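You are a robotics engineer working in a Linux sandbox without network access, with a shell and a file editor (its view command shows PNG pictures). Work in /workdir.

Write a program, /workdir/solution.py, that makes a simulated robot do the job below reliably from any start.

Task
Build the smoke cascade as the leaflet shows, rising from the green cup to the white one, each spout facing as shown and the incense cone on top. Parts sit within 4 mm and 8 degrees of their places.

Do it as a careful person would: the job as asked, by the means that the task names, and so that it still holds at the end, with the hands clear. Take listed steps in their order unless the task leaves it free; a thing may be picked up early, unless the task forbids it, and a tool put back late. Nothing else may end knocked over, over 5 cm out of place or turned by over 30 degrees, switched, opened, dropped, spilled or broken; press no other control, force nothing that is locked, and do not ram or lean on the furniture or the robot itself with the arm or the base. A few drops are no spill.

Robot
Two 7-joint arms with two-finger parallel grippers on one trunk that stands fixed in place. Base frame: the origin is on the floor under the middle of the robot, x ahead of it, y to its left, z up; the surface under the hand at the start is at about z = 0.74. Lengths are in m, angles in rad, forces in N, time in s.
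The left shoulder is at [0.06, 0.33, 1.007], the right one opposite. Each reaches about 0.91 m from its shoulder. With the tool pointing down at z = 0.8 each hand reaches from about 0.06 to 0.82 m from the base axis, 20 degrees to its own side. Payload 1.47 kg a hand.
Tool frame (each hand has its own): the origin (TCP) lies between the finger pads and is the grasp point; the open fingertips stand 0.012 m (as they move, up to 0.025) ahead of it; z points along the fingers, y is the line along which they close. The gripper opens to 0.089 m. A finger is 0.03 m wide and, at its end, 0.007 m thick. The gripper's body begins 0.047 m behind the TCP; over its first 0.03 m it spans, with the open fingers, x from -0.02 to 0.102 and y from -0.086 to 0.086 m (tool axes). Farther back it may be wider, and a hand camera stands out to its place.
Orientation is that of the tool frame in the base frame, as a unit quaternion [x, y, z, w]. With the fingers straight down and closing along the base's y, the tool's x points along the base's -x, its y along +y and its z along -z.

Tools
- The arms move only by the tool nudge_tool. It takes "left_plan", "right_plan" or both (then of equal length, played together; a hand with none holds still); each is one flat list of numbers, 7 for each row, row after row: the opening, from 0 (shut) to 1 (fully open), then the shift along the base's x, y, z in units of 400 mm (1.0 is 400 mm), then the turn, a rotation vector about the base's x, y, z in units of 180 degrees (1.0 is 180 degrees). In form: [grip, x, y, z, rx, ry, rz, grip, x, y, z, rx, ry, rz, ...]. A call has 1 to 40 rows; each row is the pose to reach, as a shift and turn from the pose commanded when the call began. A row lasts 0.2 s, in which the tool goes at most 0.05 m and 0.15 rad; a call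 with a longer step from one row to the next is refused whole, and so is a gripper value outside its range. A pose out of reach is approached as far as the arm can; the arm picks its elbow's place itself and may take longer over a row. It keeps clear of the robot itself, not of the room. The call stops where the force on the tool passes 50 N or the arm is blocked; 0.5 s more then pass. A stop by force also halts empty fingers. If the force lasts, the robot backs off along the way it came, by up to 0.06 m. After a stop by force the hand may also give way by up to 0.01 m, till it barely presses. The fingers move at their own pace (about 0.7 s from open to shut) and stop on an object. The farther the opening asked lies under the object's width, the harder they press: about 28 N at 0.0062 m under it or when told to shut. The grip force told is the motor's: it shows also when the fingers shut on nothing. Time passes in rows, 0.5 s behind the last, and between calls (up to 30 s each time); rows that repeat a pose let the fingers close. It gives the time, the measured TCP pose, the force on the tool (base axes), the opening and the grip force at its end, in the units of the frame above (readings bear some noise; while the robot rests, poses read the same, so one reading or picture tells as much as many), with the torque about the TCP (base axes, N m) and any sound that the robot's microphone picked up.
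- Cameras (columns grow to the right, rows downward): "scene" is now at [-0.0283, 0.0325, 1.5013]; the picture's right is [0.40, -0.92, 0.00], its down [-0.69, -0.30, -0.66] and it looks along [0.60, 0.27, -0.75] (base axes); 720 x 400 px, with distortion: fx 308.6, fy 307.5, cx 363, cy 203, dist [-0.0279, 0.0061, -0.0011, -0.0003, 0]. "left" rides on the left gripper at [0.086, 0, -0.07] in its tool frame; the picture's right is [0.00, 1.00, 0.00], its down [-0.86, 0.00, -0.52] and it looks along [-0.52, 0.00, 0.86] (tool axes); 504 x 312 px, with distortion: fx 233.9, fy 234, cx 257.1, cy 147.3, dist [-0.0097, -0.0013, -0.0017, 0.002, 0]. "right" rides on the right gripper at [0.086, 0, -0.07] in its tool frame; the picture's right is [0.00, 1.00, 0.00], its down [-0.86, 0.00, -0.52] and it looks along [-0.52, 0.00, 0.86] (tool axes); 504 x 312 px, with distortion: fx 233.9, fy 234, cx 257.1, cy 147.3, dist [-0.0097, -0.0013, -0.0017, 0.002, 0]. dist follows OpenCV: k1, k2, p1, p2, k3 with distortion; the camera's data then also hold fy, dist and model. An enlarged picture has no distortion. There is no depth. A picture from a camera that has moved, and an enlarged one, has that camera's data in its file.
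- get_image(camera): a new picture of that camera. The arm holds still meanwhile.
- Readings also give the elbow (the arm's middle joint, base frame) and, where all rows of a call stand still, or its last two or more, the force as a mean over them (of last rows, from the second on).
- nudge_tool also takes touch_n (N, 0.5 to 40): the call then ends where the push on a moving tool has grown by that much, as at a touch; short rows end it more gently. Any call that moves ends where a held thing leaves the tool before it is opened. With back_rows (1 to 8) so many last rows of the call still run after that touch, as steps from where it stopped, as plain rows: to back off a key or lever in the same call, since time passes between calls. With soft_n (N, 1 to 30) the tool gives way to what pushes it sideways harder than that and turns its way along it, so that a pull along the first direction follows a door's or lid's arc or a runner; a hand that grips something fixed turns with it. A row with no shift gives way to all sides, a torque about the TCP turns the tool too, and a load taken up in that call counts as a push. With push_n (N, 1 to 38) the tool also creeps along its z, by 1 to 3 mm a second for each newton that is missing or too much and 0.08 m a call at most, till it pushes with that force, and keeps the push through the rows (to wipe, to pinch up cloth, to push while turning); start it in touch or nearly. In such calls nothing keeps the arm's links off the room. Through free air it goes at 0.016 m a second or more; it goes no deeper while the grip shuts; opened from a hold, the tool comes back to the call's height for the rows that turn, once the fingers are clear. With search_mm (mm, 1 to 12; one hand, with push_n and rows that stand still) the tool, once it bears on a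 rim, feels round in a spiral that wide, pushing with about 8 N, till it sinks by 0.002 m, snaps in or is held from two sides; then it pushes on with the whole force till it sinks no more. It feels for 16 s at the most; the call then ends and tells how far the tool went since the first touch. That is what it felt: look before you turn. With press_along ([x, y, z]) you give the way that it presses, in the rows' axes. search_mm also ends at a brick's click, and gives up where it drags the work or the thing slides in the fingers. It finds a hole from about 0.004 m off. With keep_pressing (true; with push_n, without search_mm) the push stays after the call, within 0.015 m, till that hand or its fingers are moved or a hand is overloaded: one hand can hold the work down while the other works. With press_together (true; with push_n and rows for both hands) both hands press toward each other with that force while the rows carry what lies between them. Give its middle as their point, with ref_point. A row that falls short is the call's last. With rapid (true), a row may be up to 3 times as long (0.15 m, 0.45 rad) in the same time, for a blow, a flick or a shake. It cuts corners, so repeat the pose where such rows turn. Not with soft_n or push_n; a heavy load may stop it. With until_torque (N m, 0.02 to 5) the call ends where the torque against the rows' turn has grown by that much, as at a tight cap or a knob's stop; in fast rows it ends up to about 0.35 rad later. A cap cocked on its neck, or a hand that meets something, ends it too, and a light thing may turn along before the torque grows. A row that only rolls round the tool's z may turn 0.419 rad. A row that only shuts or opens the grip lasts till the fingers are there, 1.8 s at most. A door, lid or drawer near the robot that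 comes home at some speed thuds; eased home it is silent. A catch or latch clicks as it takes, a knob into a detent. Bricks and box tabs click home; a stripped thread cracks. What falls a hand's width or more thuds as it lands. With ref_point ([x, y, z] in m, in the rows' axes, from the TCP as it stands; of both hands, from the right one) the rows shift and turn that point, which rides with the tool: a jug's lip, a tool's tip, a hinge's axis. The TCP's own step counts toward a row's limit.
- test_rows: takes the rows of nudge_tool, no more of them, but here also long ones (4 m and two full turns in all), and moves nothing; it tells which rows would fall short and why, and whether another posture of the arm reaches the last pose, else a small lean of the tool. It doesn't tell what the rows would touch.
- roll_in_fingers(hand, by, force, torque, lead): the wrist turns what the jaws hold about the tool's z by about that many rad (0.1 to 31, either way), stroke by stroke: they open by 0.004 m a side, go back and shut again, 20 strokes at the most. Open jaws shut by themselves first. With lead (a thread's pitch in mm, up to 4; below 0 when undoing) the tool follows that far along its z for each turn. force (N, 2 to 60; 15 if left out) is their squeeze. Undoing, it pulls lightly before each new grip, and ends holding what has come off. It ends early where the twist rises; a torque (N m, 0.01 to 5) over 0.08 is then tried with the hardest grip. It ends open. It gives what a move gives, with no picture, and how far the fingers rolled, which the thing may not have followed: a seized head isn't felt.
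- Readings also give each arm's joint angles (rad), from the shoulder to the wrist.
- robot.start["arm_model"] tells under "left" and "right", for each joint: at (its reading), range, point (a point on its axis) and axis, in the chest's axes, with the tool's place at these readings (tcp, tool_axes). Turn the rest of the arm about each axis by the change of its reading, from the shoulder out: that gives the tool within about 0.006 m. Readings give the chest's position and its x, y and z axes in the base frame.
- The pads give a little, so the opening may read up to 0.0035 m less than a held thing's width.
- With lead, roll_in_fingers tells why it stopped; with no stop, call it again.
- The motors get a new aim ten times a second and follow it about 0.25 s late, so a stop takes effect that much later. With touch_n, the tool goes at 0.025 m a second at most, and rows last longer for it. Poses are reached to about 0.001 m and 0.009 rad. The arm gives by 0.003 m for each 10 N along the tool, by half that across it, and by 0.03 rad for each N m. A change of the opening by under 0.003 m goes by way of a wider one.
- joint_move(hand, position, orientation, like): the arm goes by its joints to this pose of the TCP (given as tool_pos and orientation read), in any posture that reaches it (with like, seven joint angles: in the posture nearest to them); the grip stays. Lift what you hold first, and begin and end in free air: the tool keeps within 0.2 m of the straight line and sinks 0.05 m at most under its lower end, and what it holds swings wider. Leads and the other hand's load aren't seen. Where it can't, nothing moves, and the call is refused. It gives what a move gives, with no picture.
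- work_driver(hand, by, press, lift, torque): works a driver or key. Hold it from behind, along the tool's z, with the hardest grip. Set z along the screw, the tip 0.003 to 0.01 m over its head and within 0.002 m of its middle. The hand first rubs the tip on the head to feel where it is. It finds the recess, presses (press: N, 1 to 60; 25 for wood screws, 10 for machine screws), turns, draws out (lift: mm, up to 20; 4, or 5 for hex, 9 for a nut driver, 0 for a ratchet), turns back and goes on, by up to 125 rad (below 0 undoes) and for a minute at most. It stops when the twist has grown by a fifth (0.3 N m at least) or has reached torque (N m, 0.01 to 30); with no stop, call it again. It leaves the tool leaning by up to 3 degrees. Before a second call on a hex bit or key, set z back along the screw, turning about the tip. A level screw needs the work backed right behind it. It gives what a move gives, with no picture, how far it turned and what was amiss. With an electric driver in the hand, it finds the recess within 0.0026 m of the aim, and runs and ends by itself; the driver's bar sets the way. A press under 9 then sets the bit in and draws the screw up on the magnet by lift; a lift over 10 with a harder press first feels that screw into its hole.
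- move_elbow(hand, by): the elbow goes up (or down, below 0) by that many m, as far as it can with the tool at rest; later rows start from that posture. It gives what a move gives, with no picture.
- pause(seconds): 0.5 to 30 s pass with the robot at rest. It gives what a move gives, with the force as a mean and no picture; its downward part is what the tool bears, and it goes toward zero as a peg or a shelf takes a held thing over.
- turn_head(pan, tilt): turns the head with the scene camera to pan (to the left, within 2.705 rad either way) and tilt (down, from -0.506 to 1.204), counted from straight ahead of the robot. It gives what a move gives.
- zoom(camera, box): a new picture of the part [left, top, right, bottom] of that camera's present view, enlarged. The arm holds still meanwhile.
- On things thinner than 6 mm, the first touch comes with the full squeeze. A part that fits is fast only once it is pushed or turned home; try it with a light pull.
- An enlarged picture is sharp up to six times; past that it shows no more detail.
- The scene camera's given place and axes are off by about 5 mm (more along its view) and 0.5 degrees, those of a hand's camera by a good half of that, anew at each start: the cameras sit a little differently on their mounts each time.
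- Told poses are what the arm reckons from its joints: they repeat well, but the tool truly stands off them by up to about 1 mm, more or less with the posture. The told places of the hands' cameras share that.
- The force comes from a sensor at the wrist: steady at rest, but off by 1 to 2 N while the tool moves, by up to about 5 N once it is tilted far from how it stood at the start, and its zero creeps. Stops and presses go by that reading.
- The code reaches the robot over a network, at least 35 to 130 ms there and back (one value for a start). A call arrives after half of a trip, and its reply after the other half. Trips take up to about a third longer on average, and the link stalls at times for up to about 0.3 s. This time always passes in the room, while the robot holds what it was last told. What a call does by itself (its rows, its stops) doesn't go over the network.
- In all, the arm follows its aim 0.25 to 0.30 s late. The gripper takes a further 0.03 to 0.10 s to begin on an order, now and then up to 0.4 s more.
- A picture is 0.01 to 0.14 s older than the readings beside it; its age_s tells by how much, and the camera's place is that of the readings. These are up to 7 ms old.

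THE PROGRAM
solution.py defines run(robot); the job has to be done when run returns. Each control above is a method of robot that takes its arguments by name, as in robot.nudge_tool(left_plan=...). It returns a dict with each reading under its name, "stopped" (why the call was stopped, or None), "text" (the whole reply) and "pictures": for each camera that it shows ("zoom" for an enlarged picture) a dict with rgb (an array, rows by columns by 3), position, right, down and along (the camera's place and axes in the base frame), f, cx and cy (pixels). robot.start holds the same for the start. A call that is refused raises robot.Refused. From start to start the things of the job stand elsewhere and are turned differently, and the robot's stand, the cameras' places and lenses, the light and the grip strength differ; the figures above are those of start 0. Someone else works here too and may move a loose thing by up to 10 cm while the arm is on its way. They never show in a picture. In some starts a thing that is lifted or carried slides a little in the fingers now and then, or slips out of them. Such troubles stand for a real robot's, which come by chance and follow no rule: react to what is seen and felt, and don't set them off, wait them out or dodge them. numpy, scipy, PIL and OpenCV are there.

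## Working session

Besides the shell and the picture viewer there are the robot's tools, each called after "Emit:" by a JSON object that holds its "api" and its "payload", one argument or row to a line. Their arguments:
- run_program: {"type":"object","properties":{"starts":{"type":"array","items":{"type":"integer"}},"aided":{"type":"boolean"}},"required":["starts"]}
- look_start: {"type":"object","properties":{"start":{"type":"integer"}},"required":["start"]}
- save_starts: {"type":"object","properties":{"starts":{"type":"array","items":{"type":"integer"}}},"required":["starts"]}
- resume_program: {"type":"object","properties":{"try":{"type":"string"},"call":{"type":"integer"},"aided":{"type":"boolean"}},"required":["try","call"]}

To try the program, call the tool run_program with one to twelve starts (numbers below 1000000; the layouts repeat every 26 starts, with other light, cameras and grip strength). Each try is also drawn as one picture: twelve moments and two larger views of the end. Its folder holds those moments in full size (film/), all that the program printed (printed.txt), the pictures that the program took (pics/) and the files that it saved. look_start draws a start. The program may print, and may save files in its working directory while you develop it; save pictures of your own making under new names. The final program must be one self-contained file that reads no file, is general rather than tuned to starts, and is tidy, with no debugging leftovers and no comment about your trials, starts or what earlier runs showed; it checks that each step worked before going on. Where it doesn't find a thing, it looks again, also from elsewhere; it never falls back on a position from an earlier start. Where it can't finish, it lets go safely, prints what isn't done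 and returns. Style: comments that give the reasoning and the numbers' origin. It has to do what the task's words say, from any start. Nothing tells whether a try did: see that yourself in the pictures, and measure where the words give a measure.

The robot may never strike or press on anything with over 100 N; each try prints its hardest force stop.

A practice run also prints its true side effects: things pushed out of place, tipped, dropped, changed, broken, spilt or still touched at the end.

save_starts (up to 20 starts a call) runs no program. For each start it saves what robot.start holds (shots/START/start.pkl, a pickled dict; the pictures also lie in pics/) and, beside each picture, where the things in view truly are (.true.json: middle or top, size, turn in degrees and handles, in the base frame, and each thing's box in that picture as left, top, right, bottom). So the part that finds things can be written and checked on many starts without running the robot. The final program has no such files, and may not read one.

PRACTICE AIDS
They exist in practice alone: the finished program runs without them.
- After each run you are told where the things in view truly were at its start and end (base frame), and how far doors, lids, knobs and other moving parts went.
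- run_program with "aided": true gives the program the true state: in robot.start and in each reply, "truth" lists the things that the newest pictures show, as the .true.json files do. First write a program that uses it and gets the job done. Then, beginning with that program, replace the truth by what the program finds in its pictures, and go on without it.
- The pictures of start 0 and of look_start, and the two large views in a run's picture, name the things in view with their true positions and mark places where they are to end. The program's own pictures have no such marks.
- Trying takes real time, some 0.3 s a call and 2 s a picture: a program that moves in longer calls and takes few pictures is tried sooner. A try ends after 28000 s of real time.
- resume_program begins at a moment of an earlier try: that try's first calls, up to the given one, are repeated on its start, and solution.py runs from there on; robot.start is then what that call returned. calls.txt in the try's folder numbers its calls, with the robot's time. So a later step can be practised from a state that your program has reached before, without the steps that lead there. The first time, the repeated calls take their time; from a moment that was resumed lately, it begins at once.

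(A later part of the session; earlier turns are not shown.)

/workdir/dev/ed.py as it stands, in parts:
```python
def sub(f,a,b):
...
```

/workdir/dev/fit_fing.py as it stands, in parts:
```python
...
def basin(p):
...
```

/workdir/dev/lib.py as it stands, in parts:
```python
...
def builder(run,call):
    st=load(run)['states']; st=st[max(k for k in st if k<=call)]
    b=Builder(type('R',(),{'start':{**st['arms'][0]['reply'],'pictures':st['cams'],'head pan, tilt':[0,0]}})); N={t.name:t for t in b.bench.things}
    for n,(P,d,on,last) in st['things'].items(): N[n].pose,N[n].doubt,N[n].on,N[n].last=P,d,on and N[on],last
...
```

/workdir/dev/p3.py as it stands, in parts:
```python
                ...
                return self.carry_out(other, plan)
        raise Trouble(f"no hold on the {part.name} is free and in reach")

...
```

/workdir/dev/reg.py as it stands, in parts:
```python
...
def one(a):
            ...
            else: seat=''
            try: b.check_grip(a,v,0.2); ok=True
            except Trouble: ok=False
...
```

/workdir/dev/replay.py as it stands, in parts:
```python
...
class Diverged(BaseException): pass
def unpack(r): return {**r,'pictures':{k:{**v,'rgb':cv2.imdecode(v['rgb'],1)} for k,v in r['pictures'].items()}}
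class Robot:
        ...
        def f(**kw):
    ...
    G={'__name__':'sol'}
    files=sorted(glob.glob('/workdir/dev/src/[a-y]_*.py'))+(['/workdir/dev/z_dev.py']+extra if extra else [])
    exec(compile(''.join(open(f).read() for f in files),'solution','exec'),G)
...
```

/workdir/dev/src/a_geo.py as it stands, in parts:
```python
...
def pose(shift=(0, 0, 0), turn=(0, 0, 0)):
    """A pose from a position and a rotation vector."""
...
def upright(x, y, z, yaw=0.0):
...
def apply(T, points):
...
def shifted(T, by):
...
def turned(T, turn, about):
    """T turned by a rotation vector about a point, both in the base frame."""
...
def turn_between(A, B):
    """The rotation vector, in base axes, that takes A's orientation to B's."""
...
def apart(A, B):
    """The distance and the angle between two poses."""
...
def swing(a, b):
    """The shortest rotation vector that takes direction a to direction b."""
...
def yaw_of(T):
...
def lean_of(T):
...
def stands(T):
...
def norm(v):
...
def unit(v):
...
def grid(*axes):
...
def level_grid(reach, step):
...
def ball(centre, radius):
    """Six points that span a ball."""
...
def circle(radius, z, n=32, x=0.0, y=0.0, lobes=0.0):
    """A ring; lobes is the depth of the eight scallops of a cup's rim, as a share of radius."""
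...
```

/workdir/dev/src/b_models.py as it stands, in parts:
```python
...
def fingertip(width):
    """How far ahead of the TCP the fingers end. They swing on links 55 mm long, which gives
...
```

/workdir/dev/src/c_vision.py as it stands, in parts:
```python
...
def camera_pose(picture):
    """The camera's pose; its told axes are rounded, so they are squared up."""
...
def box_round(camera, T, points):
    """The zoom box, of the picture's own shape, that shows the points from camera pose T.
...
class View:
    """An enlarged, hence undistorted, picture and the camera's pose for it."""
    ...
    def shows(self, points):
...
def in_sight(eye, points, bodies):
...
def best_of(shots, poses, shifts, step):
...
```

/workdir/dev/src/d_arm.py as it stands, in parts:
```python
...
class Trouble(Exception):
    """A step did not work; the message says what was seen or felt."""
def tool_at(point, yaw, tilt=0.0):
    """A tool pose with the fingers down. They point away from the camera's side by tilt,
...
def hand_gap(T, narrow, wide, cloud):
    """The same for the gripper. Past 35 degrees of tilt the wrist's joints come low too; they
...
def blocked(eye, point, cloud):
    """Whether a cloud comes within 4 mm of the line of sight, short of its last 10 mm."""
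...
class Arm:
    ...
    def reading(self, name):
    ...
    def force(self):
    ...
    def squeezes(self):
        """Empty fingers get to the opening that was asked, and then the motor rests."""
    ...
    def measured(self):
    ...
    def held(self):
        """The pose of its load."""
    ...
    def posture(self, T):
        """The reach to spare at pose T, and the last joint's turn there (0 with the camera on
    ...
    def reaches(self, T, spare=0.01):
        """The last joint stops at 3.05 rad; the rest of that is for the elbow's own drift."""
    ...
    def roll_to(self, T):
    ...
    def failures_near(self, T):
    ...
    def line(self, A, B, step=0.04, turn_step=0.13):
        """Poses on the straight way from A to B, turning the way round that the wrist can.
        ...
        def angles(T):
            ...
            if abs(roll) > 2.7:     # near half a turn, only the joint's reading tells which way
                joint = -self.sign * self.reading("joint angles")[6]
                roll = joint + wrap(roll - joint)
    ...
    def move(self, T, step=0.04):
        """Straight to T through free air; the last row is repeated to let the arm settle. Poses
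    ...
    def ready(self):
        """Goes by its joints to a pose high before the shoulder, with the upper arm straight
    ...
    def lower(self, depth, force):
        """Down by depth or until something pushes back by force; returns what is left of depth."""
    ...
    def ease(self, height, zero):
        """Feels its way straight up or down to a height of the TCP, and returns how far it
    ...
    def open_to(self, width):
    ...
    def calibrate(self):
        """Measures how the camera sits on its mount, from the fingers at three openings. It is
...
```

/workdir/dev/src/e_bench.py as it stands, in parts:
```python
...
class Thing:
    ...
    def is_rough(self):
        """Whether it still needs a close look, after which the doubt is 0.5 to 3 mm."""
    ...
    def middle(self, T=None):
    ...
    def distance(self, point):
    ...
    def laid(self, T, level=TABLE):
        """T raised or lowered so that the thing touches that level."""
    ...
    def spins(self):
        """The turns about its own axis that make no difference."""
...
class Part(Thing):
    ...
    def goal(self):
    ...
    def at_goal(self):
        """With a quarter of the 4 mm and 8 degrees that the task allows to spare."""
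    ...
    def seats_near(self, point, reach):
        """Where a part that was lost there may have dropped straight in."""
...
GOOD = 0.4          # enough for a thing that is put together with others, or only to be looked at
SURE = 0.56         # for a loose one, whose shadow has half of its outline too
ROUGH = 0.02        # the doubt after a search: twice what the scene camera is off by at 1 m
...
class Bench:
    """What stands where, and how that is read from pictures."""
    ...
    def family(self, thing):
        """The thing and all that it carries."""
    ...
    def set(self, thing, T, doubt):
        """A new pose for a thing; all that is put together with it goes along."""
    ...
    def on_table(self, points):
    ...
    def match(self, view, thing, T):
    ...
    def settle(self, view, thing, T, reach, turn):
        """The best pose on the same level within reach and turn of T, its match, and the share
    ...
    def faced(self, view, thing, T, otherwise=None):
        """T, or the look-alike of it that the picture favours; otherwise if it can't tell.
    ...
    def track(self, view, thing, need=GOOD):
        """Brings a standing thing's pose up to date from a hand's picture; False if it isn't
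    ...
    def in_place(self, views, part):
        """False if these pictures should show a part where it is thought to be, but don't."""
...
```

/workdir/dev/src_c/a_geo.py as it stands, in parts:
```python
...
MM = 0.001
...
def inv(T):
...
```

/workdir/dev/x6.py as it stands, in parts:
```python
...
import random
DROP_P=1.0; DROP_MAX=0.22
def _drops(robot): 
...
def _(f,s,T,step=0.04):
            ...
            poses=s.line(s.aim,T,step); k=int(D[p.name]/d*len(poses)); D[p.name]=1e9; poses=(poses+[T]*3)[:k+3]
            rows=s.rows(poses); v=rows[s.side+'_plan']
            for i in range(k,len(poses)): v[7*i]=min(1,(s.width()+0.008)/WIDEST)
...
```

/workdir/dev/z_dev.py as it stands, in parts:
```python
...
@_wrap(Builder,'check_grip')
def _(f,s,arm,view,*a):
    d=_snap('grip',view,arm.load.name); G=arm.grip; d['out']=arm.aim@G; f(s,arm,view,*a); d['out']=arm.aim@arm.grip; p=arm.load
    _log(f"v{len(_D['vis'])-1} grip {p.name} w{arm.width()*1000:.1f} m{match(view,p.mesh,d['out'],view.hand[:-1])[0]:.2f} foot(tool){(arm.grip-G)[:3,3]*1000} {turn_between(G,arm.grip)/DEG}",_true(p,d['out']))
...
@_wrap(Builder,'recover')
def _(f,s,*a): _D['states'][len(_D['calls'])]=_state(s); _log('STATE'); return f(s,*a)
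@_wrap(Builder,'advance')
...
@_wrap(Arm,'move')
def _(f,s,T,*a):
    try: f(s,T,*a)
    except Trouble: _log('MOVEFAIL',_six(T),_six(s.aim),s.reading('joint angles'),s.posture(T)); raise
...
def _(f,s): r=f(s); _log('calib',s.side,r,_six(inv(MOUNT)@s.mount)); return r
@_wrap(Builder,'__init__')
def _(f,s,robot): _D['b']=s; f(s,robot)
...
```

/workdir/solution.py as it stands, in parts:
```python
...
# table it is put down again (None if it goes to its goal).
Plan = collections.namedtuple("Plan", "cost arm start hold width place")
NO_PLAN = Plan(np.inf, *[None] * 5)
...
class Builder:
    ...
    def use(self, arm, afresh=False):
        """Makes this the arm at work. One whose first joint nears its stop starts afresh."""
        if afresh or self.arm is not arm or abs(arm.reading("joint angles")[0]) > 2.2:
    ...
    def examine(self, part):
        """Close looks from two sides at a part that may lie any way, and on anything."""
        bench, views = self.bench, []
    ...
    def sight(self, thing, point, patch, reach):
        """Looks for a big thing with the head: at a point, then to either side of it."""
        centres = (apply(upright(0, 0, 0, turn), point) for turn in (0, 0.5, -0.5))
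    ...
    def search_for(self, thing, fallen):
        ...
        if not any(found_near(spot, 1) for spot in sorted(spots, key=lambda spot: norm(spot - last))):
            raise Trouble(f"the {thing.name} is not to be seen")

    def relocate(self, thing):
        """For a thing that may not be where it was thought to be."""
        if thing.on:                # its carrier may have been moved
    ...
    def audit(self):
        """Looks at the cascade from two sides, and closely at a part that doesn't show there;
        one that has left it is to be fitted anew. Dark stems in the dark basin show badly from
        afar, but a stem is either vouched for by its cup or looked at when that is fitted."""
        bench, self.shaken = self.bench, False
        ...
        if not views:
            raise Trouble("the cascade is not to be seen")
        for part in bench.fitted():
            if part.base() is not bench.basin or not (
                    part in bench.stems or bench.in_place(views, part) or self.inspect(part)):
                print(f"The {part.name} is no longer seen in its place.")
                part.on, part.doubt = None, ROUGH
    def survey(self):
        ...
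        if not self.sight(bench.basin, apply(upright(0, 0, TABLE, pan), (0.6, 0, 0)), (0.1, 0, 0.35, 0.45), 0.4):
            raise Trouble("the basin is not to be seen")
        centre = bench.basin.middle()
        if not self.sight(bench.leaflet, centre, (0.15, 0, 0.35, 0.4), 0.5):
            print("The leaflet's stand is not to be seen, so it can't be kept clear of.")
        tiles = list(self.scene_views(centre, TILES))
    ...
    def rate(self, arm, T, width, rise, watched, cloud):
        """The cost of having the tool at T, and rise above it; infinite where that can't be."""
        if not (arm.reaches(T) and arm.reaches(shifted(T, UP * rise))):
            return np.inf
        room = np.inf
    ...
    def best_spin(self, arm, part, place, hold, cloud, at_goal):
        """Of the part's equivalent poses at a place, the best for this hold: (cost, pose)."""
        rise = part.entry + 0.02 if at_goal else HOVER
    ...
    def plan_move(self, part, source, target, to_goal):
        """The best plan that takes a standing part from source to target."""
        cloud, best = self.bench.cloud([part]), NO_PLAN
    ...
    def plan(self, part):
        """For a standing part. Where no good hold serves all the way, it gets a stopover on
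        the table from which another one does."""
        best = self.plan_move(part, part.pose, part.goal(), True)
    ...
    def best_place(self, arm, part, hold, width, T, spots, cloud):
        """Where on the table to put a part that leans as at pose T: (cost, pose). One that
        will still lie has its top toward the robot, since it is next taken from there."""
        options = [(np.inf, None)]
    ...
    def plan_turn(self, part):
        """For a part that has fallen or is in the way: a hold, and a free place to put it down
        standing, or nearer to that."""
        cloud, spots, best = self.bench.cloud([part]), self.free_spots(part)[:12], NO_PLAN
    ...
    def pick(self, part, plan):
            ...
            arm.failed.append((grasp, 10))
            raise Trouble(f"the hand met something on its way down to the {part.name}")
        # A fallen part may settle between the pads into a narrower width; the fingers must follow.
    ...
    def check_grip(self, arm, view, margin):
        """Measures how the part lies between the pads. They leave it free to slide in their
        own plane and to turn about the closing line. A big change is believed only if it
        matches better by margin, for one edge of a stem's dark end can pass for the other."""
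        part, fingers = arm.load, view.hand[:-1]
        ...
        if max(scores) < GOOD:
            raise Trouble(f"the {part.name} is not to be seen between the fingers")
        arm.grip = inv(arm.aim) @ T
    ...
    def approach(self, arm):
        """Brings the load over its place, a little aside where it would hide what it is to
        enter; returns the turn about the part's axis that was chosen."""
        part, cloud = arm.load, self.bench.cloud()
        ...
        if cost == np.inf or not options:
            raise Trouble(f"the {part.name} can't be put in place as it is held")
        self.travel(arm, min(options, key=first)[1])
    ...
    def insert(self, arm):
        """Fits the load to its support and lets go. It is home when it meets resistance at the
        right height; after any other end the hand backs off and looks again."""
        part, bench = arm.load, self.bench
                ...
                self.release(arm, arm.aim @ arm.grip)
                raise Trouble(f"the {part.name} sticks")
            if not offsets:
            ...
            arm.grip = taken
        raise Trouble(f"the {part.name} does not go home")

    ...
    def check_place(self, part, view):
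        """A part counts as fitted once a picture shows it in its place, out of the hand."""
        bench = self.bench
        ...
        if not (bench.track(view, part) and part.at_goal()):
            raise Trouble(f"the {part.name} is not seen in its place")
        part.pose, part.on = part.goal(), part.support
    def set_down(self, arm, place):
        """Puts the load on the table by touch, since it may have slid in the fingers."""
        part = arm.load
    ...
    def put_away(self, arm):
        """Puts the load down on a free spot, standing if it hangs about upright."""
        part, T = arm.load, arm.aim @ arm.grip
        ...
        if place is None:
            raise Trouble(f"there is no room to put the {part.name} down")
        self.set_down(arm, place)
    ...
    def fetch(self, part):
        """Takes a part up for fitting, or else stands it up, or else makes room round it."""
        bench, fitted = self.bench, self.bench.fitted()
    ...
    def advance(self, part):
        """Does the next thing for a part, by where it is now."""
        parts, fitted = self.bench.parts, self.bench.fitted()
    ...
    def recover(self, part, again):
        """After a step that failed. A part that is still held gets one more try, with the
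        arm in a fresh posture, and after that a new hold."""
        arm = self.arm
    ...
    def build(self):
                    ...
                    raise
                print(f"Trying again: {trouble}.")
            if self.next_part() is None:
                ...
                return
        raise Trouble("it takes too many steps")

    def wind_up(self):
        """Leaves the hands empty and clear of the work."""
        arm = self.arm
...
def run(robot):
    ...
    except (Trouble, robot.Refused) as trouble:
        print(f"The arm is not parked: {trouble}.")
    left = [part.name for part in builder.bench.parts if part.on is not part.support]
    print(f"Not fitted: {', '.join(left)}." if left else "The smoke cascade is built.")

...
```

```bash
cd /workdir/dev; cat > src/f_job.py <<'EOF'


# ---------------------------------------------------------------- the job

CLEAR = 0.015       # the gap kept on the way, beyond each thing's doubt
ABOVE = 0.04        # the height kept on the way: more than that of a loose part, known or not
HOVER = 0.045       # the height over a grasp from which a part is looked at

# Patches (ahead, left, half depth, half width) that cover the table round the basin. The head's
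# camera enlarges each about four times, which shows the cone some 20 pixels wide.
TILES = [(x, y, 0.16, 0.28) for x in (-0.13, 0.15) for y in (-0.25, 0.25)]

# The part is at pose start, the tool takes it at start @ hold with the fingers width apart, and
# place is where on the table it is put down again (None if it goes to its goal).
Plan = collections.namedtuple("Plan", "cost arm start hold width place")
NO_PLAN = Plan(np.inf, *[None] * 5)


class Builder:
    def __init__(self, robot):
        self.robot, self.bench = robot, Bench()
        self.troubles = Trouble, robot.Refused
        self.arms = [Arm(robot, side) for side in ("left", "right")]
        self.arm = None             # the arm at work; the other one rests
        self.spots = []             # places that are known to be on the table
        self.hemmed_in = None       # a part that has to be got out before the building goes on
        self.shaken = False         # whether a mishap may have upset the cascade

    def load(self):
        return self.arm and self.arm.load

    # ------------------------------------------------------------ getting about

    def route(self, arm, end):
        """The poses by way of which the arm and its load get to the end, clear of all things."""
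        cloud = self.bench.cloud()

        def fits(T, room):
            return arm.posture(T)[0] > 0.005 and (arm.room(T, cloud) > room).all()

        def free(A, B, room):
            return all(fits(T, room) for T in arm.line(A, B, 0.012, 0.12)[::-1])

        def exits(E):
            """Open places next to one end of the way, and the cost of the detour. On the way
            out the hand comes no nearer to things than it is; straight up it may skim by."""
            inward = unit((arm.shoulder - E[:3, 3]) * [1, 1, 0])
            aside = np.cross(UP, inward)
            sides = 0 * UP, 0.06 * inward, 0.14 * inward, 0.07 * aside, -0.07 * aside
            near, low = np.minimum(arm.room(E, cloud) - MM, (CLEAR, ABOVE))
            for up, side in itertools.product((0, 0.025, 0.05, 0.08, 0.12, 0.17, 0.23), sides):
                T, room = shifted(E, UP * up + side), (near if side.any() else min(near, 0), low)
                if fits(T, (CLEAR, ABOVE)) and free(E, T, room):
                    yield T, up + 1.5 * norm(side)

        if apart(arm.aim, end)[0] < 0.03 and free(arm.aim, end, (3 * MM, 3 * MM)):
            return []
        pairs = itertools.product(exits(arm.aim), exits(end))
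        for (A, _), (B, _) in sorted(pairs, key=lambda pair: pair[0][1] + pair[1][1]):
            if free(A, B, (CLEAR, ABOVE)):
                return [A, B]
        arm.failed.append((end, 10))
        raise Trouble(f"no way is free for the {arm.side} arm")

    def go(self, arm, end):
        for T in self.route(arm, end) + [end]:
            if (apart(T, arm.aim) > (0.5 * MM, 0.3 * DEG)).any():
                arm.move(T)

    def park(self):
        if self.arm:
            self.go(self.arm, self.arm.rest)
            self.arm = None

    def use(self, arm, afresh=False):
        """Makes this the arm at work. One whose first joint nears its stop starts afresh."""
        if afresh or self.arm is not arm or abs(arm.reading("joint angles")[0]) > 2.2:
            if self.load():         # it is only drawn in and lifted, so as to stay over the table
                out = (arm.aim[:3, 3] - arm.shoulder) * [1, 1, 0]
                point = arm.shoulder + unit(out) * min(norm(out), 0.5) + UP * 0.06
                self.go(arm, tool_at(point, yaw_of(arm.aim @ DOWN)))
            else:
                self.park()
            self.arm = arm
            arm.ready()

    def travel(self, arm, T):
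        self.use(arm)
        self.go(arm, T)

    # ------------------------------------------------------------ looking

    def scene_views(self, centre, patches):
        """Pictures from the head of patches of the table, given as in TILES."""
        self.park()
        camera, bearing = self.robot.start["pictures"]["scene"], np.arctan2(centre[1], centre[0])
        # The head is 0.76 m above the table.
        self.robot.turn_head(pan=float(bearing), tilt=float(np.arctan2(0.76, norm(centre[:2]))))
        T = camera_pose(self.robot.get_image(camera="scene")["pictures"]["scene"])
        views = []
        for x, y, dx, dy in patches:
            corners = grid((x - dx, x + dx), (y - dy, y + dy), (0, ABOVE))
            box = box_round(camera, T, apply(upright(*centre[:2], TABLE, bearing), corners))
            picture = self.robot.zoom(camera="scene", box=box)["pictures"]["zoom"]
            views.append(View(picture, camera_pose(picture)))
        return views

    def hand_views(self, point, radius, ignore=()):
        """Pictures of what lies within radius of a point, as many as are asked for, each from
        a side at least 30 degrees from the others. Near and easily reached views come first."""
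        options, taken = [], []
        arms, yaws = [self.arm] if self.load() else self.arms, np.arange(16) * np.pi / 8
        for arm, yaw, tilt, far in itertools.product(arms, yaws, (0, 0.3, -0.3), (0, 0.08, 0.16)):
            # The point is put above the picture's middle, since the fingers show below it, and
            # farther off than a held stem reaches.
            T, sight = tool_at((0, 0, 0), yaw, tilt), np.array([0, -0.15, 1])
            T = shifted(T, point - apply(T @ MOUNT, sight * (0.17 + radius + far)))
            if arm.reaches(T, spare=0.025) and not arm.failures_near(T):
                effort = apart(T, arm.aim)[0] + 0.1 * arm.roll_to(T) + 0.3 * (arm is not self.arm)
                options.append((effort + 0.5 * abs(tilt) + 4 * far, arm, T))
        for _, arm, T in sorted(options, key=first):
            eye = apply(T, MOUNT[:3, 3])
            if (all(unit(eye - point) @ other < 0.85 for other in taken)
                    and (arm.room(T, self.bench.cloud()) > (CLEAR + 0.005, ABOVE + 0.02)).all()
                    and not blocked(eye, point, self.bench.cloud(ignore))):
                taken.append(unit(eye - point))
                self.travel(arm, T)
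                yield arm.look(ball(point, radius))

    def inspect(self, thing):
        """A close look at a standing thing, from a second side if need be; False if it isn't
        seen. Rough neighbours that show in the picture are brought up to date too."""
        bench = self.bench
        point, radius = thing.middle(), thing.radius + 0.025 + thing.doubt
        if thing is bench.leaflet:  # it is too big for a picture, so its nearer corner is taken
            corners, radius = apply(thing.pose, [(0.02, 0.14, 0.04), (0.02, -0.14, 0.04)]), 0.16
            point = min(corners, key=lambda p: min(norm(p - arm.shoulder) for arm in self.arms))
        need = GOOD if thing.on or thing in (bench.basin, bench.leaflet) else SURE
        for view in itertools.islice(self.hand_views(point, radius, bench.family(thing)), 2):
            if bench.track(view, thing, need):
                for other in bench.known([thing]):
                    whole = view.shows(apply(other.pose, other.corners)).all()
                    if whole and other.is_rough() and not other.on:
                        bench.track(view, other, SURE)
                return True
        return False

    def examine(self, part):
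        """Close looks from two sides at a part that may lie any way, and on anything."""
        bench, views = self.bench, []
        for view in itertools.islice(self.hand_views(part.middle(), part.radius + 0.03, [part]), 2):
            views.append(view)
            for base in bench.known(bench.parts + [bench.leaflet]):
                if norm((part.middle() - base.middle())[:2]) < 0.12:
                    bench.track(view, base, SURE)
        return len(views) == 2 and bench.pin_down(views, part)

    def sight(self, thing, point, patch, reach):
        """Looks for a big thing with the head: at a point, then to either side of it."""
        centres = (apply(upright(0, 0, 0, turn), point) for turn in (0, 0.5, -0.5))
        return any(self.bench.find(self.scene_views(centre, [patch]), thing, centre, reach)
                   for centre in centres)

    def search_for(self, thing, fallen):
        """Looks round the place where a thing last was, then over the whole table with the head,
        then with a hand, patch by patch. What seems to be it is checked from close by."""
        bench = self.bench
        centre = np.r_[bench.basin.middle()[:2], TABLE]
        last = centre if thing.last is None else np.r_[thing.last[:2], TABLE]
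        thing.on, thing.doubt = None, ROUGH

        def found(views, spot, reach):
            return (bench.find(views, thing, spot, reach, fallen)
                    and (self.examine(thing) if fallen else self.inspect(thing)))

        def found_near(spot, sides):
            views = self.hand_views(spot, 0.13 + thing.radius / 2, bench.things)
            return any(found([view], spot, 0.2) for view in itertools.islice(views, sides))

        # A thing is pushed aside by 0.1 m at most, and a fallen one seldom bounces farther.
        if found_near(last, 3):
            return
        if not self.load() and found(self.scene_views(centre, TILES), centre, 0.6):
            return
        spots = level_grid(0.6, 0.2) + centre
        spots = spots[bench.on_table(spots) & (norm(spots - centre) < 0.55)]
        if not any(found_near(spot, 1) for spot in sorted(spots, key=lambda p: norm(p - last))):
            raise Trouble(f"the {thing.name} is not to be seen")

    def relocate(self, thing):
        """For a thing that may not be where it was thought to be."""
        if thing.on:                # its carrier may have been moved
            self.relocate(thing.base())
        elif thing in self.bench.parts and thing.origin is not None:
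            known = thing.pose
            for seat in thing.seats_near(thing.last, 0.03):
                thing.pose = seat
                if self.examine(thing):
                    return
            thing.pose = known
        if thing.pose is None or not (stands(thing.pose) and self.inspect(thing)):
            self.search_for(thing, fallen=thing in self.bench.parts)

    def audit(self):
        """Looks at the cascade from two sides, and closely at a part that doesn't show there;
        one that has left it is to be fitted anew. Dark stems in the dark basin show badly from
        afar, but a stem is either vouched for by its cup or looked at when that is fitted."""
        bench, self.shaken = self.bench, False
        cascade = bench.family(bench.basin)
        top = max(thing.top()[2] for thing in cascade)
        views = self.hand_views(np.r_[bench.basin.middle()[:2], (top + TABLE) / 2], 0.12, cascade)
        views = list(itertools.islice((v for v in views if bench.track(v, bench.basin)), 2))
        if not views:
            raise Trouble("the cascade is not to be seen")
        for part in bench.fitted():
            carried = part.base() is bench.basin
            if not (carried and (part.is_stem or bench.in_place(views, part) or self.inspect(part))):
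                print(f"The {part.name} is no longer seen in its place.")
                part.on, part.doubt = None, ROUGH

    def stand_by(self, arm):
        """Measures the mount of an arm's camera, and takes the arm to its rest."""
        calibrated = arm.calibrate()
        arm.rise(max(0, arm.rest[2, 3] - arm.aim[2, 3]))
        arm.move(arm.rest)
        if not (calibrated or arm.calibrate()):     # there the fingers have another background
            print(f"The {arm.side} camera's mount could not be measured; its told place is used.")

    def survey(self):
        """Finds all things from the head, and those that the hands must keep clear of closely."""
        self.park()
        bench = self.bench = Bench()
        # The head starts out turned to the work, and that lies within the arms' reach.
        ahead = apply(upright(0, 0, TABLE, self.robot.start["head pan, tilt"][0]), (0.6, 0, 0))
        if not self.sight(bench.basin, ahead, (0.1, 0, 0.35, 0.45), 0.4):
            raise Trouble("the basin is not to be seen")
        centre, holder = bench.basin.middle(), bench.holder
        if not self.sight(bench.leaflet, centre, (0.15, 0, 0.35, 0.4), 0.5):
            print("The leaflet's stand is not to be seen, so it can't be kept clear of.")
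        tiles = self.scene_views(centre, TILES)
        stems_known = bench.find(tiles, holder, centre, 0.55)
        if stems_known:
            stems = apply(holder.pose, holder.skin) + UP * 0.05
            stems_known = bench.sort_stems(max(tiles, key=lambda view: view.shows(stems).sum()))
        for part in bench.parts:
            if not part.is_stem:
                bench.find(tiles, part, centre, 0.6)
        self.spots = [thing.middle() for thing in bench.known([bench.leaflet])]
        self.relocate(bench.basin)
        if bench.leaflet.is_rough():
            self.inspect(bench.leaflet)
        if holder.is_rough() or not stems_known:
            self.relocate(holder)
        if not stems_known:
            views = self.hand_views(holder.middle() + UP * 0.04, 0.13, bench.family(holder))
            if not any(bench.sort_stems(view) for view in itertools.islice(views, 3)):
                print("The stems are hard to tell apart; each is looked at again when it is taken.")
        for part in bench.parts:
            if part.pose is None:   # only the stems are tall enough to hide a part from the head
                part.last = holder.middle()
                with contextlib.suppress(Trouble):      # it is sought again when its turn comes
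                    self.search_for(part, fallen=False)

    # ------------------------------------------------------------ choosing a hold

    def rate(self, arm, T, width, rise, watched, cloud):
        """The cost of having the tool at T, and rise above it; infinite where that can't be.
        It grows with a stretched arm, a wrist near its stop or far to turn, less than 3 mm of
        room, a hidden view of the watched point, and what has failed before."""
        if not (arm.reaches(T) and arm.reaches(shifted(T, UP * rise))):
            return np.inf
        room = np.inf
        for up in (0, rise / 2, rise):
            near, height = hand_gap(shifted(T, UP * up), width, width + 2 * PLAY, cloud)
            room = min(room, near)
            if room < 0 or height < MM:
                return np.inf
        reach, roll = arm.posture(T)
        hidden = blocked(apply(T, MOUNT[:3, 3]) + UP * rise, watched, cloud)
        return (3 * max(0, 1 - reach / 0.05) + 6 * max(0, abs(roll) - 2.1) ** 2
                + 0.1 * arm.roll_to(T) + 5 * max(0, 1 - room / (3 * MM))
                + 4 * hidden + arm.failures_near(T))

    def best_spin(self, arm, part, place, hold, cloud, at_goal):
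        """Of the part's equivalent poses at a place, the best for this hold: (cost, pose)."""
        rise = part.entry + 0.02 if at_goal else HOVER
        watched = apply(place, UP * (part.entry + 2 * MM)) if at_goal else part.top(place)
        poses = (place @ spin for spin in part.spins())
        return min(((self.rate(arm, T @ hold, part.width, rise, watched, cloud), T) for T in poses),
                   key=first)

    def plan_move(self, part, source, target, to_goal):
        """The best plan that takes a standing part from source to target."""
        cloud, best = self.bench.cloud([part]), NO_PLAN
        # No piece of the hand stands out by more than 0.25 m.
        clouds = [cloud[norm((cloud[:, :3] - T[:3, 3])[:, :2]) < 0.25] for T in (source, target)]
        for (cost, hold), arm in itertools.product(part.holds, self.arms):
            cost += 0.5 * (arm is not self.arm)
            if cost < best.cost:
                here, start = self.best_spin(arm, part, source, hold, clouds[0], False)
                cost += here
            if cost < best.cost:
                there, end = self.best_spin(arm, part, target, hold, clouds[1], to_goal)
                plan = Plan(cost + there, arm, start, hold, part.width, None if to_goal else end)
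                best = min(best, plan, key=first)
        return best

    def free_spots(self, part):
        """Places on the table with room for a part and a finger, first those that suit both
        arms. The table is convex, so all between two known spots is on it."""
        cloud, room = self.bench.cloud([part])[::5, :2], max(part.radius, 0.03) + 0.025
        spots = {tuple(np.round((a + (b - a) * t)[:2] / 0.04) * 0.04)
                 for a in self.spots for b in self.spots for t in (0, 0.25, 0.5)}
        spots = [spot for spot in map(np.array, spots) if norm(cloud - spot).min() > room]
        return sorted(spots, key=lambda p: max(norm(p - arm.shoulder[:2]) for arm in self.arms))

    def plan(self, part):
        """For a standing part. Where no good hold serves all the way, it gets a stopover on
        the table from which another one does; the second grasp costs 4."""
        best = self.plan_move(part, part.pose, part.goal(), True)
        if best.cost > 8:
            for spot, yaw in itertools.product(self.free_spots(part)[:4], part.yaws):
                stopover = upright(*spot, TABLE, yaw)
                rest = 4 + self.plan_move(part, stopover, part.goal(), True).cost
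                if rest < best.cost:
                    plan = self.plan_move(part, part.pose, stopover, False)
                    best = min(best, plan._replace(cost=plan.cost + rest), key=first)
        return best

    def best_place(self, arm, part, hold, width, T, spots, cloud):
        """Where on the table to put a part that leans as at pose T: (cost, pose). One that
        will still lie has its top toward the robot, since it is next taken from there."""
        best = np.inf, None
        for (rank, spot), turn in itertools.product(enumerate(spots), np.arange(12) * np.pi / 6):
            place = upright(0, 0, 0, turn) @ T
            place = part.laid(shifted(place, np.r_[spot, 0] - part.middle(place)))
            cost = 0.1 * rank + 3 * (place[:2, 2] @ unit(spot) + 1) * (lean_of(place) > 1)
            if cost < best[0]:
                cost += self.rate(arm, place @ hold, width, HOVER, part.top(place), cloud)
                best = min(best, (cost, place), key=first)
        return best

    def plan_turn(self, part):
        """For a part that has fallen or is in the way: a hold, and a free place to put it down
        standing, or nearer to that."""
        cloud, spots, best = self.bench.cloud([part]), self.free_spots(part)[:12], NO_PLAN
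        turns = sorted(part.turns(), key=first)
        for (cost, start, hold, width, end), arm in itertools.product(turns, self.arms):
            if cost < best.cost:
                cost += self.rate(arm, start @ hold, width, HOVER, part.middle(), cloud)
            if cost < best.cost:
                there, place = self.best_place(arm, part, hold, width, end, spots, cloud)
                best = min(best, Plan(cost + there, arm, start, hold, width, place), key=first)
        return best

    # ------------------------------------------------------------ handling

    def last_look(self, arm, part, start):
        """Whether the part under the hand is as the plan has it, to 6 mm and 0.15 rad."""
        bench, part.pose = self.bench, start
        if stands(start):
            view = arm.look(ball(part.top() - UP * 0.012, 0.045))
            seen = bench.track(view, part)
            if seen:
                part.pose = bench.faced(view, part, part.pose, otherwise=part.pose)
        else:       # two pictures have placed it better than this slanting one could
            view = arm.look(ball(part.top(), part.radius + 0.02))
            seen = bench.settle(view, part, start, 4 * MM, 0.05)[1] > 0.3
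        if not seen:
            part.doubt = ROUGH
        return (seen and norm(part.top() - part.top(start)) < 6 * MM
                and apart(start, part.pose)[1] < 0.15)

    def pick(self, part, plan):
        """Takes a part up; False if a last look shows that it needs a new plan."""
        _, arm, start, hold, width, _ = plan
        if abs(arm.opening - width - 2 * PLAY) > MM:
            arm.open_to(width + 2 * PLAY)
        self.travel(arm, shifted(start @ hold, UP * HOVER))
        if not self.last_look(arm, part, start):
            if part.is_rough():     # next time, a hold with another view is preferred
                arm.failed.append((start @ hold, 1))
            return False
        # How far the hand may stop short, and the fingers' order and stop about the part's width.
        # By a fallen part the fingertips go down to the table, and it may settle between the pads.
        short, under, over = (1.5 * MM, SQUEEZE, 2.5 * MM) if stands(start) else (4 * MM, 0.02, 6 * MM)
        grasp = part.pose @ hold
        arm.move(shifted(grasp, UP * 0.025))
        left = arm.lower(0.025, force=4)    # twice what the force reading is off by in motion
        if left > short:
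            arm.failed.append((grasp, 10))
            raise Trouble(f"the hand met something on its way down to the {part.name}")
        arm.open_to(max(width - under, 0))
        if not arm.squeezes() or arm.width() > width + over:
            shut = arm.width()
            arm.failed.append((grasp, 10))
            arm.open_to(width + 2 * PLAY)
            raise Trouble(f"the fingers shut to {shut / MM:.1f} mm and missed the {part.name}")
        arm.load, arm.grip = part, inv(shifted(grasp, UP * left)) @ part.pose
        part.origin = part.pose if stands(start) else None
        part.pose = part.on = None
        arm.rise(0.028, step=0.008)         # slowly, out of a hole that is 20 mm deep at most
        return True

    def check_grip(self, arm, view, margin):
        """Measures how the part lies between the pads. They leave it free to slide in their
        own plane and to turn about the closing line. A big change is believed only if it
        matches better by margin, for one edge of a stem's dark end can pass for the other."""
        part, expected = arm.load, arm.held()
        if not arm.squeezes():
            raise Trouble(f"the {part.name} has slipped out of the fingers")
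        shots, is_cup = [(view, part.mesh, view.hand[:-1])], part in self.bench.cups
        # The middle of the contact, with y along the closing line and z downward in the pads' plane.
        frame = arm.aim @ pose((0, 0, fingertip(part.width) - 7 * MM))
        _, closing, along, point = frame[:3].T
        frame = turned(frame, swing(along, np.cross(closing, np.cross(closing, UP))), point)

        # One picture can hardly tell a part that sits lower from one that sits farther away.
        # It is gravity that makes parts slide, so the fit is much freer down than across.
        def slid(T, up=1.8 * MM, down=6 * MM, turn=0.04, step=0.6 * MM):
            shifts = grid((-step, 0, step), [0], np.arange(-up, down + step / 2, step))
            shifts = shifts @ frame[:3, :3].T
            turns = np.linspace(-turn, turn, 2 * int(turn * part.height / step / 2 + 1) + 1)
            T = best_of(shots, [turned(T, closing * a, point) for a in turns], shifts, step)
            if is_cup:      # a slanting pad may miss a scallop, and the cup turns
                poses = [T @ upright(0, 0, 0, a * turn) for a in np.linspace(-0.8, 0.8, 9)]
                T = best_of(shots, poses, shifts, step)
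            return T

        starts = expected, slid(expected), slid(slid(expected, 0.015, 0.015, 0.2, 1.5 * MM))
        spin = 3 if is_cup else 0.5 if part.is_stem else 0
        slack = np.array([0.06 * MM, 0.1 * MM, 2 * MM, 0.1 * DEG, 2 * DEG, spin * DEG])
        fits = [fit(shots, start, frame, slack, expected) for start in starts]
        scores = np.array([match(view, part.mesh, T, view.hand[:-1])[0] for T in fits])
        if max(scores) < GOOD:
            raise Trouble(f"the {part.name} is not to be seen between the fingers")
        T = fits[np.argmax(scores - margin * np.array([0, 0.25, 1]))]
        arm.grip, view.hand[-1] = inv(arm.aim) @ T, (part.mesh, T)

    def approach(self, arm):
        """Brings the load over its place, a little aside where it would hide what it is to
        enter; returns the turn about the part's axis that was chosen."""
        part, cloud = arm.load, self.bench.cloud()
        cost, T = self.best_spin(arm, part, part.goal(), inv(arm.grip), cloud, True)
        tool, options = T @ inv(arm.grip), []
        mouth = apply(part.goal(), circle(5, part.entry / MM, 4) * MM)
        back = unit(tool[:3, 0] * [-1, -1, 0])
        for up, aside in itertools.product((12, 20, 30, 45, 60), (0, 12, 25, 40)):      # mm
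            over = shifted(tool, UP * (part.entry + up * MM) + back * aside * MM)
            if arm.reaches(over) and (not aside or arm.room(over, cloud)[0] > 4 * MM):
                seen = in_sight(apply(over, MOUNT[:3, 3]), mouth, [(part.mesh, over @ arm.grip)])
                options.append((up + aside + 30 * (~seen).sum(), over))
        if cost == np.inf or not options:
            raise Trouble(f"the {part.name} can't be put in place as it is held")
        self.travel(arm, min(options, key=first)[1])
        return inv(part.goal()) @ T

    def aim_at_place(self, arm):
        """Looks at the load and at what it is to enter in one picture, so that the camera's own
        error drops out. Returns the pose that the load is to have, or None if the cascade has
        come apart meanwhile. After a change of over 5 mm or 3 degrees it lines up and looks anew."""
        part, looked_round = arm.load, False
        for _ in range(6):
            spin = self.approach(arm)
            mouth, before = apply(part.goal(), UP * part.entry), arm.held()
            view = arm.look(np.vstack([ball(mouth, 0.032), apply(before, part.corners * 1.2)]))
            self.check_grip(arm, view, margin=0.2)
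            if not (self.bench.track(view, part.support) or looked_round):
                self.relocate(part.support)
                looked_round = True
                if self.next_part() is not part:
                    return None
            elif (norm(apply(part.goal(), UP * part.entry) - mouth) < 5 * MM
                  and apart(before, arm.held())[1] < 0.06):
                return part.goal() @ spin
        raise Trouble(f"the {part.name} can't be lined up with its place")

    def insert(self, arm):
        """Fits the load to its support and lets go. It is home when it meets resistance at the
        right height; after any other end the hand backs off and looks again."""
        part, taken = arm.load, arm.grip
        # Heights are known to 2.5 mm, and a part that is three quarters in can't miss.
        short = max(2.5 * MM, part.entry / 4)
        # A picture is least sure along its line of sight, so further tries feel along that,
        # in steps that the 1.8 mm wide bevel of a hole's mouth bridges.
        for offset in (0, 0, 2, -2, 3.5, -3.5):
            place = self.aim_at_place(arm)
            if place is None:
                return
            home = shifted(place @ inv(arm.grip), unit(arm.aim[:3, 0] * [1, 1, 0]) * offset * MM)
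            for up in (0.008, 0.002):
                arm.move(shifted(home, UP * (part.entry + up)), step=0.015)
            zero = arm.force()
            if -2.5 * MM < arm.ease(home[2, 3], zero) < short and self.seated(arm, short):
                self.release(arm, place)
                self.check_place(arm, part)
                return
            if arm.ease(max(home[2, 3] + part.entry, arm.measured()[2, 3]) + 0.003, zero) > MM:
                self.release(arm, arm.held())
                raise Trouble(f"the {part.name} sticks")
            arm.grip = taken        # lest a wrong fit of the grip be handed on
        raise Trouble(f"the {part.name} does not go home")

    def seated(self, arm, short):
        """Whether the load, still held, stands straight and at most short too high, which a
        picture tells to 1.5 mm. A part that gives way between the pads lets the hand sink too."""
        part, grip = arm.load, arm.grip
        arm.rise(arm.measured()[2, 3] - arm.aim[2, 3])      # this takes the push off
        view = arm.look(apply(arm.held(), part.corners * 1.3))
        view.hand.insert(0, (part.support.mesh, part.support.pose))
        self.check_grip(arm, view, margin=0.25)             # less of the part shows now
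        off, arm.grip = inv(part.goal()) @ arm.held(), grip
        return lean_of(off) < 8 * DEG and abs(off[2, 3]) < short + 1.5 * MM

    def check_place(self, arm, part):
        """A part counts as fitted once a picture shows it in its place, out of the hand."""
        bench, view = self.bench, arm.look(ball(part.top() - UP * 0.012, 0.045))
        bench.track(view, bench.basin if part in bench.cups else part.support)
        part.pose = part.goal()
        if not (bench.track(view, part) and part.at_goal()):
            raise Trouble(f"the {part.name} is not seen in its place")
        part.pose, part.on = part.goal(), part.support

    def release(self, arm, T):
        """Lets go of the load, which is at pose T, and goes straight up."""
        part, arm.load = arm.load, None
        self.bench.set(part, T, MM)
        arm.open_to(arm.width() + 2 * PLAY)
        arm.rise(HOVER, step=0.012)

    def set_down(self, arm, place):
        """Puts the load on the table by touch, since it may have slid in the fingers."""
        part = arm.load
        self.travel(arm, shifted(place @ inv(arm.grip), UP * 0.02))
        arm.lower(0.03, force=3)
        if lean_of(place) < (part.rights + 5) * DEG:
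            place = upright(*place[:2, 3], TABLE, yaw_of(place))
        self.release(arm, place)
        part.doubt = ROUGH          # a look will show how it has come to rest

    def put_away(self, arm):
        """Puts the load down on a free spot, standing if it hangs about upright."""
        part, T = arm.load, arm.held()
        if lean_of(T) < 25 * DEG:
            T = upright(0, 0, 0, yaw_of(T))
        spots, cloud = self.free_spots(part), self.bench.cloud()
        _, place = self.best_place(arm, part, inv(arm.grip), arm.width(), T, spots, cloud)
        if place is None:
            raise Trouble(f"there is no room to put the {part.name} down")
        self.set_down(arm, place)

    # ------------------------------------------------------------ step by step

    def next_part(self):
        missing = (part for part in self.bench.parts if part.on is not part.support)
        return self.hemmed_in or next(missing, None)

    def carry_out(self, part, plan):
        if plan is NO_PLAN:
            raise Trouble(f"no hold on the {part.name} is free and in reach")
        if self.pick(part, plan):
            if part is self.hemmed_in:
                self.hemmed_in = None
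            if plan.place is not None:
                self.set_down(plan.arm, plan.place)

    def fetch(self, part):
        """Takes a part up for fitting, or else stands it up, or else makes room round it."""
        bench, fitted = self.bench, self.bench.fitted()
        # The open fingers and their linkage reach 0.09 m to either side.
        neighbours = sorted(bench.known([part]), key=lambda other: other.distance(part.middle()))
        neighbours = [other for other in neighbours if other.distance(part.middle()) < 0.09]
        for other in neighbours:
            if other.is_rough():
                look = self.inspect if stands(other.pose) else self.examine
                look(other.base())
        plan = self.plan(part) if stands(part.pose) and not self.hemmed_in else NO_PLAN
        if plan is NO_PLAN:
            plan = self.plan_turn(part)
        for other in neighbours:
            if plan is NO_PLAN and other in bench.parts:
                other = fitted[-1] if other in fitted else other    # the cascade is undone in turn
                plan = self.plan_turn(other)
                if plan is not NO_PLAN:
                    self.hemmed_in, part = part, other
        self.carry_out(part, plan)

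    def advance(self, part):
        """Does the next thing for a part, by where it is now."""
        parts, fitted = self.bench.parts, self.bench.fitted()
        if self.load() is part and lean_of(self.arm.held()) < 25 * DEG:
            self.insert(self.arm)
        elif self.load():
            self.put_away(self.arm)
        elif part.pose is None or part.is_rough():
            self.relocate(part)
        elif part.at_goal():
            part.pose, part.on = part.goal(), part.support
        elif self.shaken and fitted and stands(part.pose):
            self.audit()
        elif fitted and parts.index(fitted[-1]) > parts.index(part):    # keep the leaflet's order
            self.carry_out(fitted[-1], self.plan_turn(fitted[-1]))
        else:
            self.fetch(part)

    def recover(self, part, again):
        """After a step that failed. A part that is still held gets one more try, with the
        arm in a fresh posture, and after that a new hold."""
        arm = self.arm
        if not self.load():
            part.doubt = ROUGH
        elif not arm.squeezes():
            arm.load = None
        else:
            self.use(arm, afresh=True)
            if again:
                self.put_away(arm)

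    def build(self):
        """A part takes two or three steps, so 150 of them, and eight failures with one part,
        leave ample room for mishaps."""
        failures, failed = collections.Counter(), False
        for _ in range(150):
            part = self.next_part()
            try:
                if failed:
                    failed = False
                    self.recover(part, again=failures[part] > 1)
                self.advance(part)
            except self.troubles as trouble:
                failures[part] += 1
                failed = self.shaken = True
                if failures[part] == 8:
                    raise
                print(f"Trying again: {trouble}.")
            if self.next_part() is None:
                self.persist(self.audit)
            if self.next_part() is None:
                return
        raise Trouble("it takes too many steps")

    def persist(self, step, *args):
        """Gives a step three tries; the arms keep away from poses where they have failed."""
        for _ in range(2):
            try:
                return step(*args)
            except self.troubles as trouble:
                print(f"Trying again: {trouble}.")
        return step(*args)

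    def wind_up(self):
        """Leaves the hands empty and clear of the work."""
        arm = self.arm
        if self.load() and arm.squeezes():
            with contextlib.suppress(*self.troubles):
                self.put_away(arm)
        if self.load() and arm.squeezes():      # then it goes onto whatever is under it
            for _ in range(4):
                if arm.lower(0.1, force=3) > 3 * MM:
                    break
            self.release(arm, arm.held())
        self.park()


def run(robot):
    builder = Builder(robot)
    try:
        for arm in builder.arms:
            builder.persist(builder.stand_by, arm)
        builder.persist(builder.survey)
        builder.build()
    except Exception as error:      # whatever it is, the hands are still to be emptied
        print(f"Stopped: {error}.")
    try:
        builder.persist(builder.wind_up)
    except builder.troubles as trouble:
        print(f"The arm is not parked: {trouble}.")
    missing = [part.name for part in builder.bench.parts if part.on is not part.support]
    print(f"Not fitted: {', '.join(missing)}." if missing else "The smoke cascade is built.")
EOF
awk 'length>100 {print FILENAME": "FNR": "length": "$0}' src/*.py; wc -l src/*.py; (python3 replay.py 034_start53 034_start47 & python3 replay.py 034_start36; wait)
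```

```text
src/e_bench.py: 293: 101:         of it that shows. The grid narrows, at most sixfold a round, to what the picture resolves."""
src/f_job.py: 217: 101:             if not (carried and (part.is_stem or bench.in_place(views, part) or self.inspect(part))):
src/f_job.py: 386: 103:         short, under, over = (1.5 * MM, SQUEEZE, 2.5 * MM) if stands(start) else (4 * MM, 0.02, 6 * MM)
src/f_job.py: 413: 101:         # The middle of the contact, with y along the closing line and z downward in the pads' plane.
src/f_job.py: 461: 101:         come apart meanwhile. After a change of over 5 mm or 3 degrees it lines up and looks anew."""
   228 src/a_geo.py
   111 src/b_models.py
   220 src/c_vision.py
   268 src/d_arm.py
   524 src/e_bench.py
   679 src/f_job.py
  2030 total
The smoke cascade is built.
034_start36 SAME 334 0.0e+00 69
The smoke cascade is built.
034_start53 SAME 327 0.0e+00 68
Trying again: the fingers shut to 43.1 mm and missed the blue cup.
The smoke cascade is built.
034_start47 SAME 366 0.0e+00 84
```

```bash
cd /workdir/dev; python3 - <<'EOF'
from ed import *
sub('src/e_bench.py',"of it that shows. The grid narrows, at most sixfold a round, to what the picture resolves.","of it that shows. The grid narrows, round by round, to what the picture resolves.")
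sub('src/f_job.py','''            carried = part.base() is bench.basin
            if not (carried and (part.is_stem or bench.in_place(views, part) or self.inspect(part))):
''','''            if part.base() is not bench.basin or not (
                    part.is_stem or bench.in_place(views, part) or self.inspect(part)):
''')
sub('src/f_job.py','''        # How far the hand may stop short, and the fingers' order and stop about the part's width.
        # By a fallen part the fingertips go down to the table, and it may settle between the pads.
        short, under, over = (1.5 * MM, SQUEEZE, 2.5 * MM) if stands(start) else (4 * MM, 0.02, 6 * MM)
''','''        # How far the hand may stop short, how far under the part's width the fingers are sent,
        # and how far over it they may stop.
        if stands(start):
            short, under, over = 1.5 * MM, SQUEEZE, 2.5 * MM
        else:       # the fingertips go down to the table, and the part may settle between them
            short, under, over = 4 * MM, 20 * MM, 6 * MM
''')
sub('src/f_job.py',"# The middle of the contact, with y along the closing line and z downward in the pads' plane.","# At the middle of the contact: y along the closing line, z downward in the pads' plane.")
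sub('src/f_job.py','''        error drops out. Returns the pose that the load is to have, or None if the cascade has
        come apart meanwhile. After a change of over 5 mm or 3 degrees it lines up and looks anew."""''','''        error drops out; after a change of over 5 mm or 3 degrees it lines up and looks anew.
        Returns the pose that the load is to have, or None if the cascade has come apart."""''')
sub('z_dev.py',"def _(f,s,arm,view,*a):","def _(f,s,arm,view,**k):")
sub('z_dev.py',"f(s,arm,view,*a); d","f(s,arm,view,**k); d")
sub('z_dev.py',"def _(f,s,*a): _D['states'][len(_D['calls'])]=_state(s); _log('STATE'); return f(s,*a)","def _(f,s,*a,**k): _D['states'][len(_D['calls'])]=_state(s); _log('STATE'); return f(s,*a,**k)")
sub('z_dev.py',"def _(f,s,T,*a):\n    try: f(s,T,*a)","def _(f,s,T,*a,**k):\n    try: f(s,T,*a,**k)")
sub('z_dev.py',"@_wrap(Builder,'__init__')","""def _tb(f,s,*a):
    try: return f(s,*a)
    except Trouble: raise
    except Exception: _log(traceback.format_exc()); _print(traceback.format_exc()[-600:]); raise
for _n in('survey','build'): _wrap(Builder,_n)(_tb)
@_wrap(Builder,'__init__')""")
sub('x6.py',"rows=s.rows(poses); v=rows[s.side+'_plan']","v=np.ravel([(s.opening/WIDEST,*(P-s.aim)[:3,3]/0.4,*turn_between(s.aim,P)/np.pi) for P in poses]).tolist(); rows={s.side+'_plan':v}")
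sub('x6.py',"DROP_P=1.0","DROP_P=0.6")
sub('x6.py',"SEED=1","SEED=5")
EOF
awk 'length>100 {print FILENAME": "FNR": "length": "$0}' src/*.py; sed -i 's/b.check_grip(a,v,0.2)/b.check_grip(a,v,margin=0.2)/' reg.py reg3.py; ./mk.sh x6.py; touch empty.py; python3 replay.py 034_start47 empty.py
```

```text
2171 ../solution.py
[276s] Trying again: the fingers shut to 43.1 mm and missed the blue cup.
[501s] The smoke cascade is built.
034_start47 SAME 366 0.0e+00 93
```

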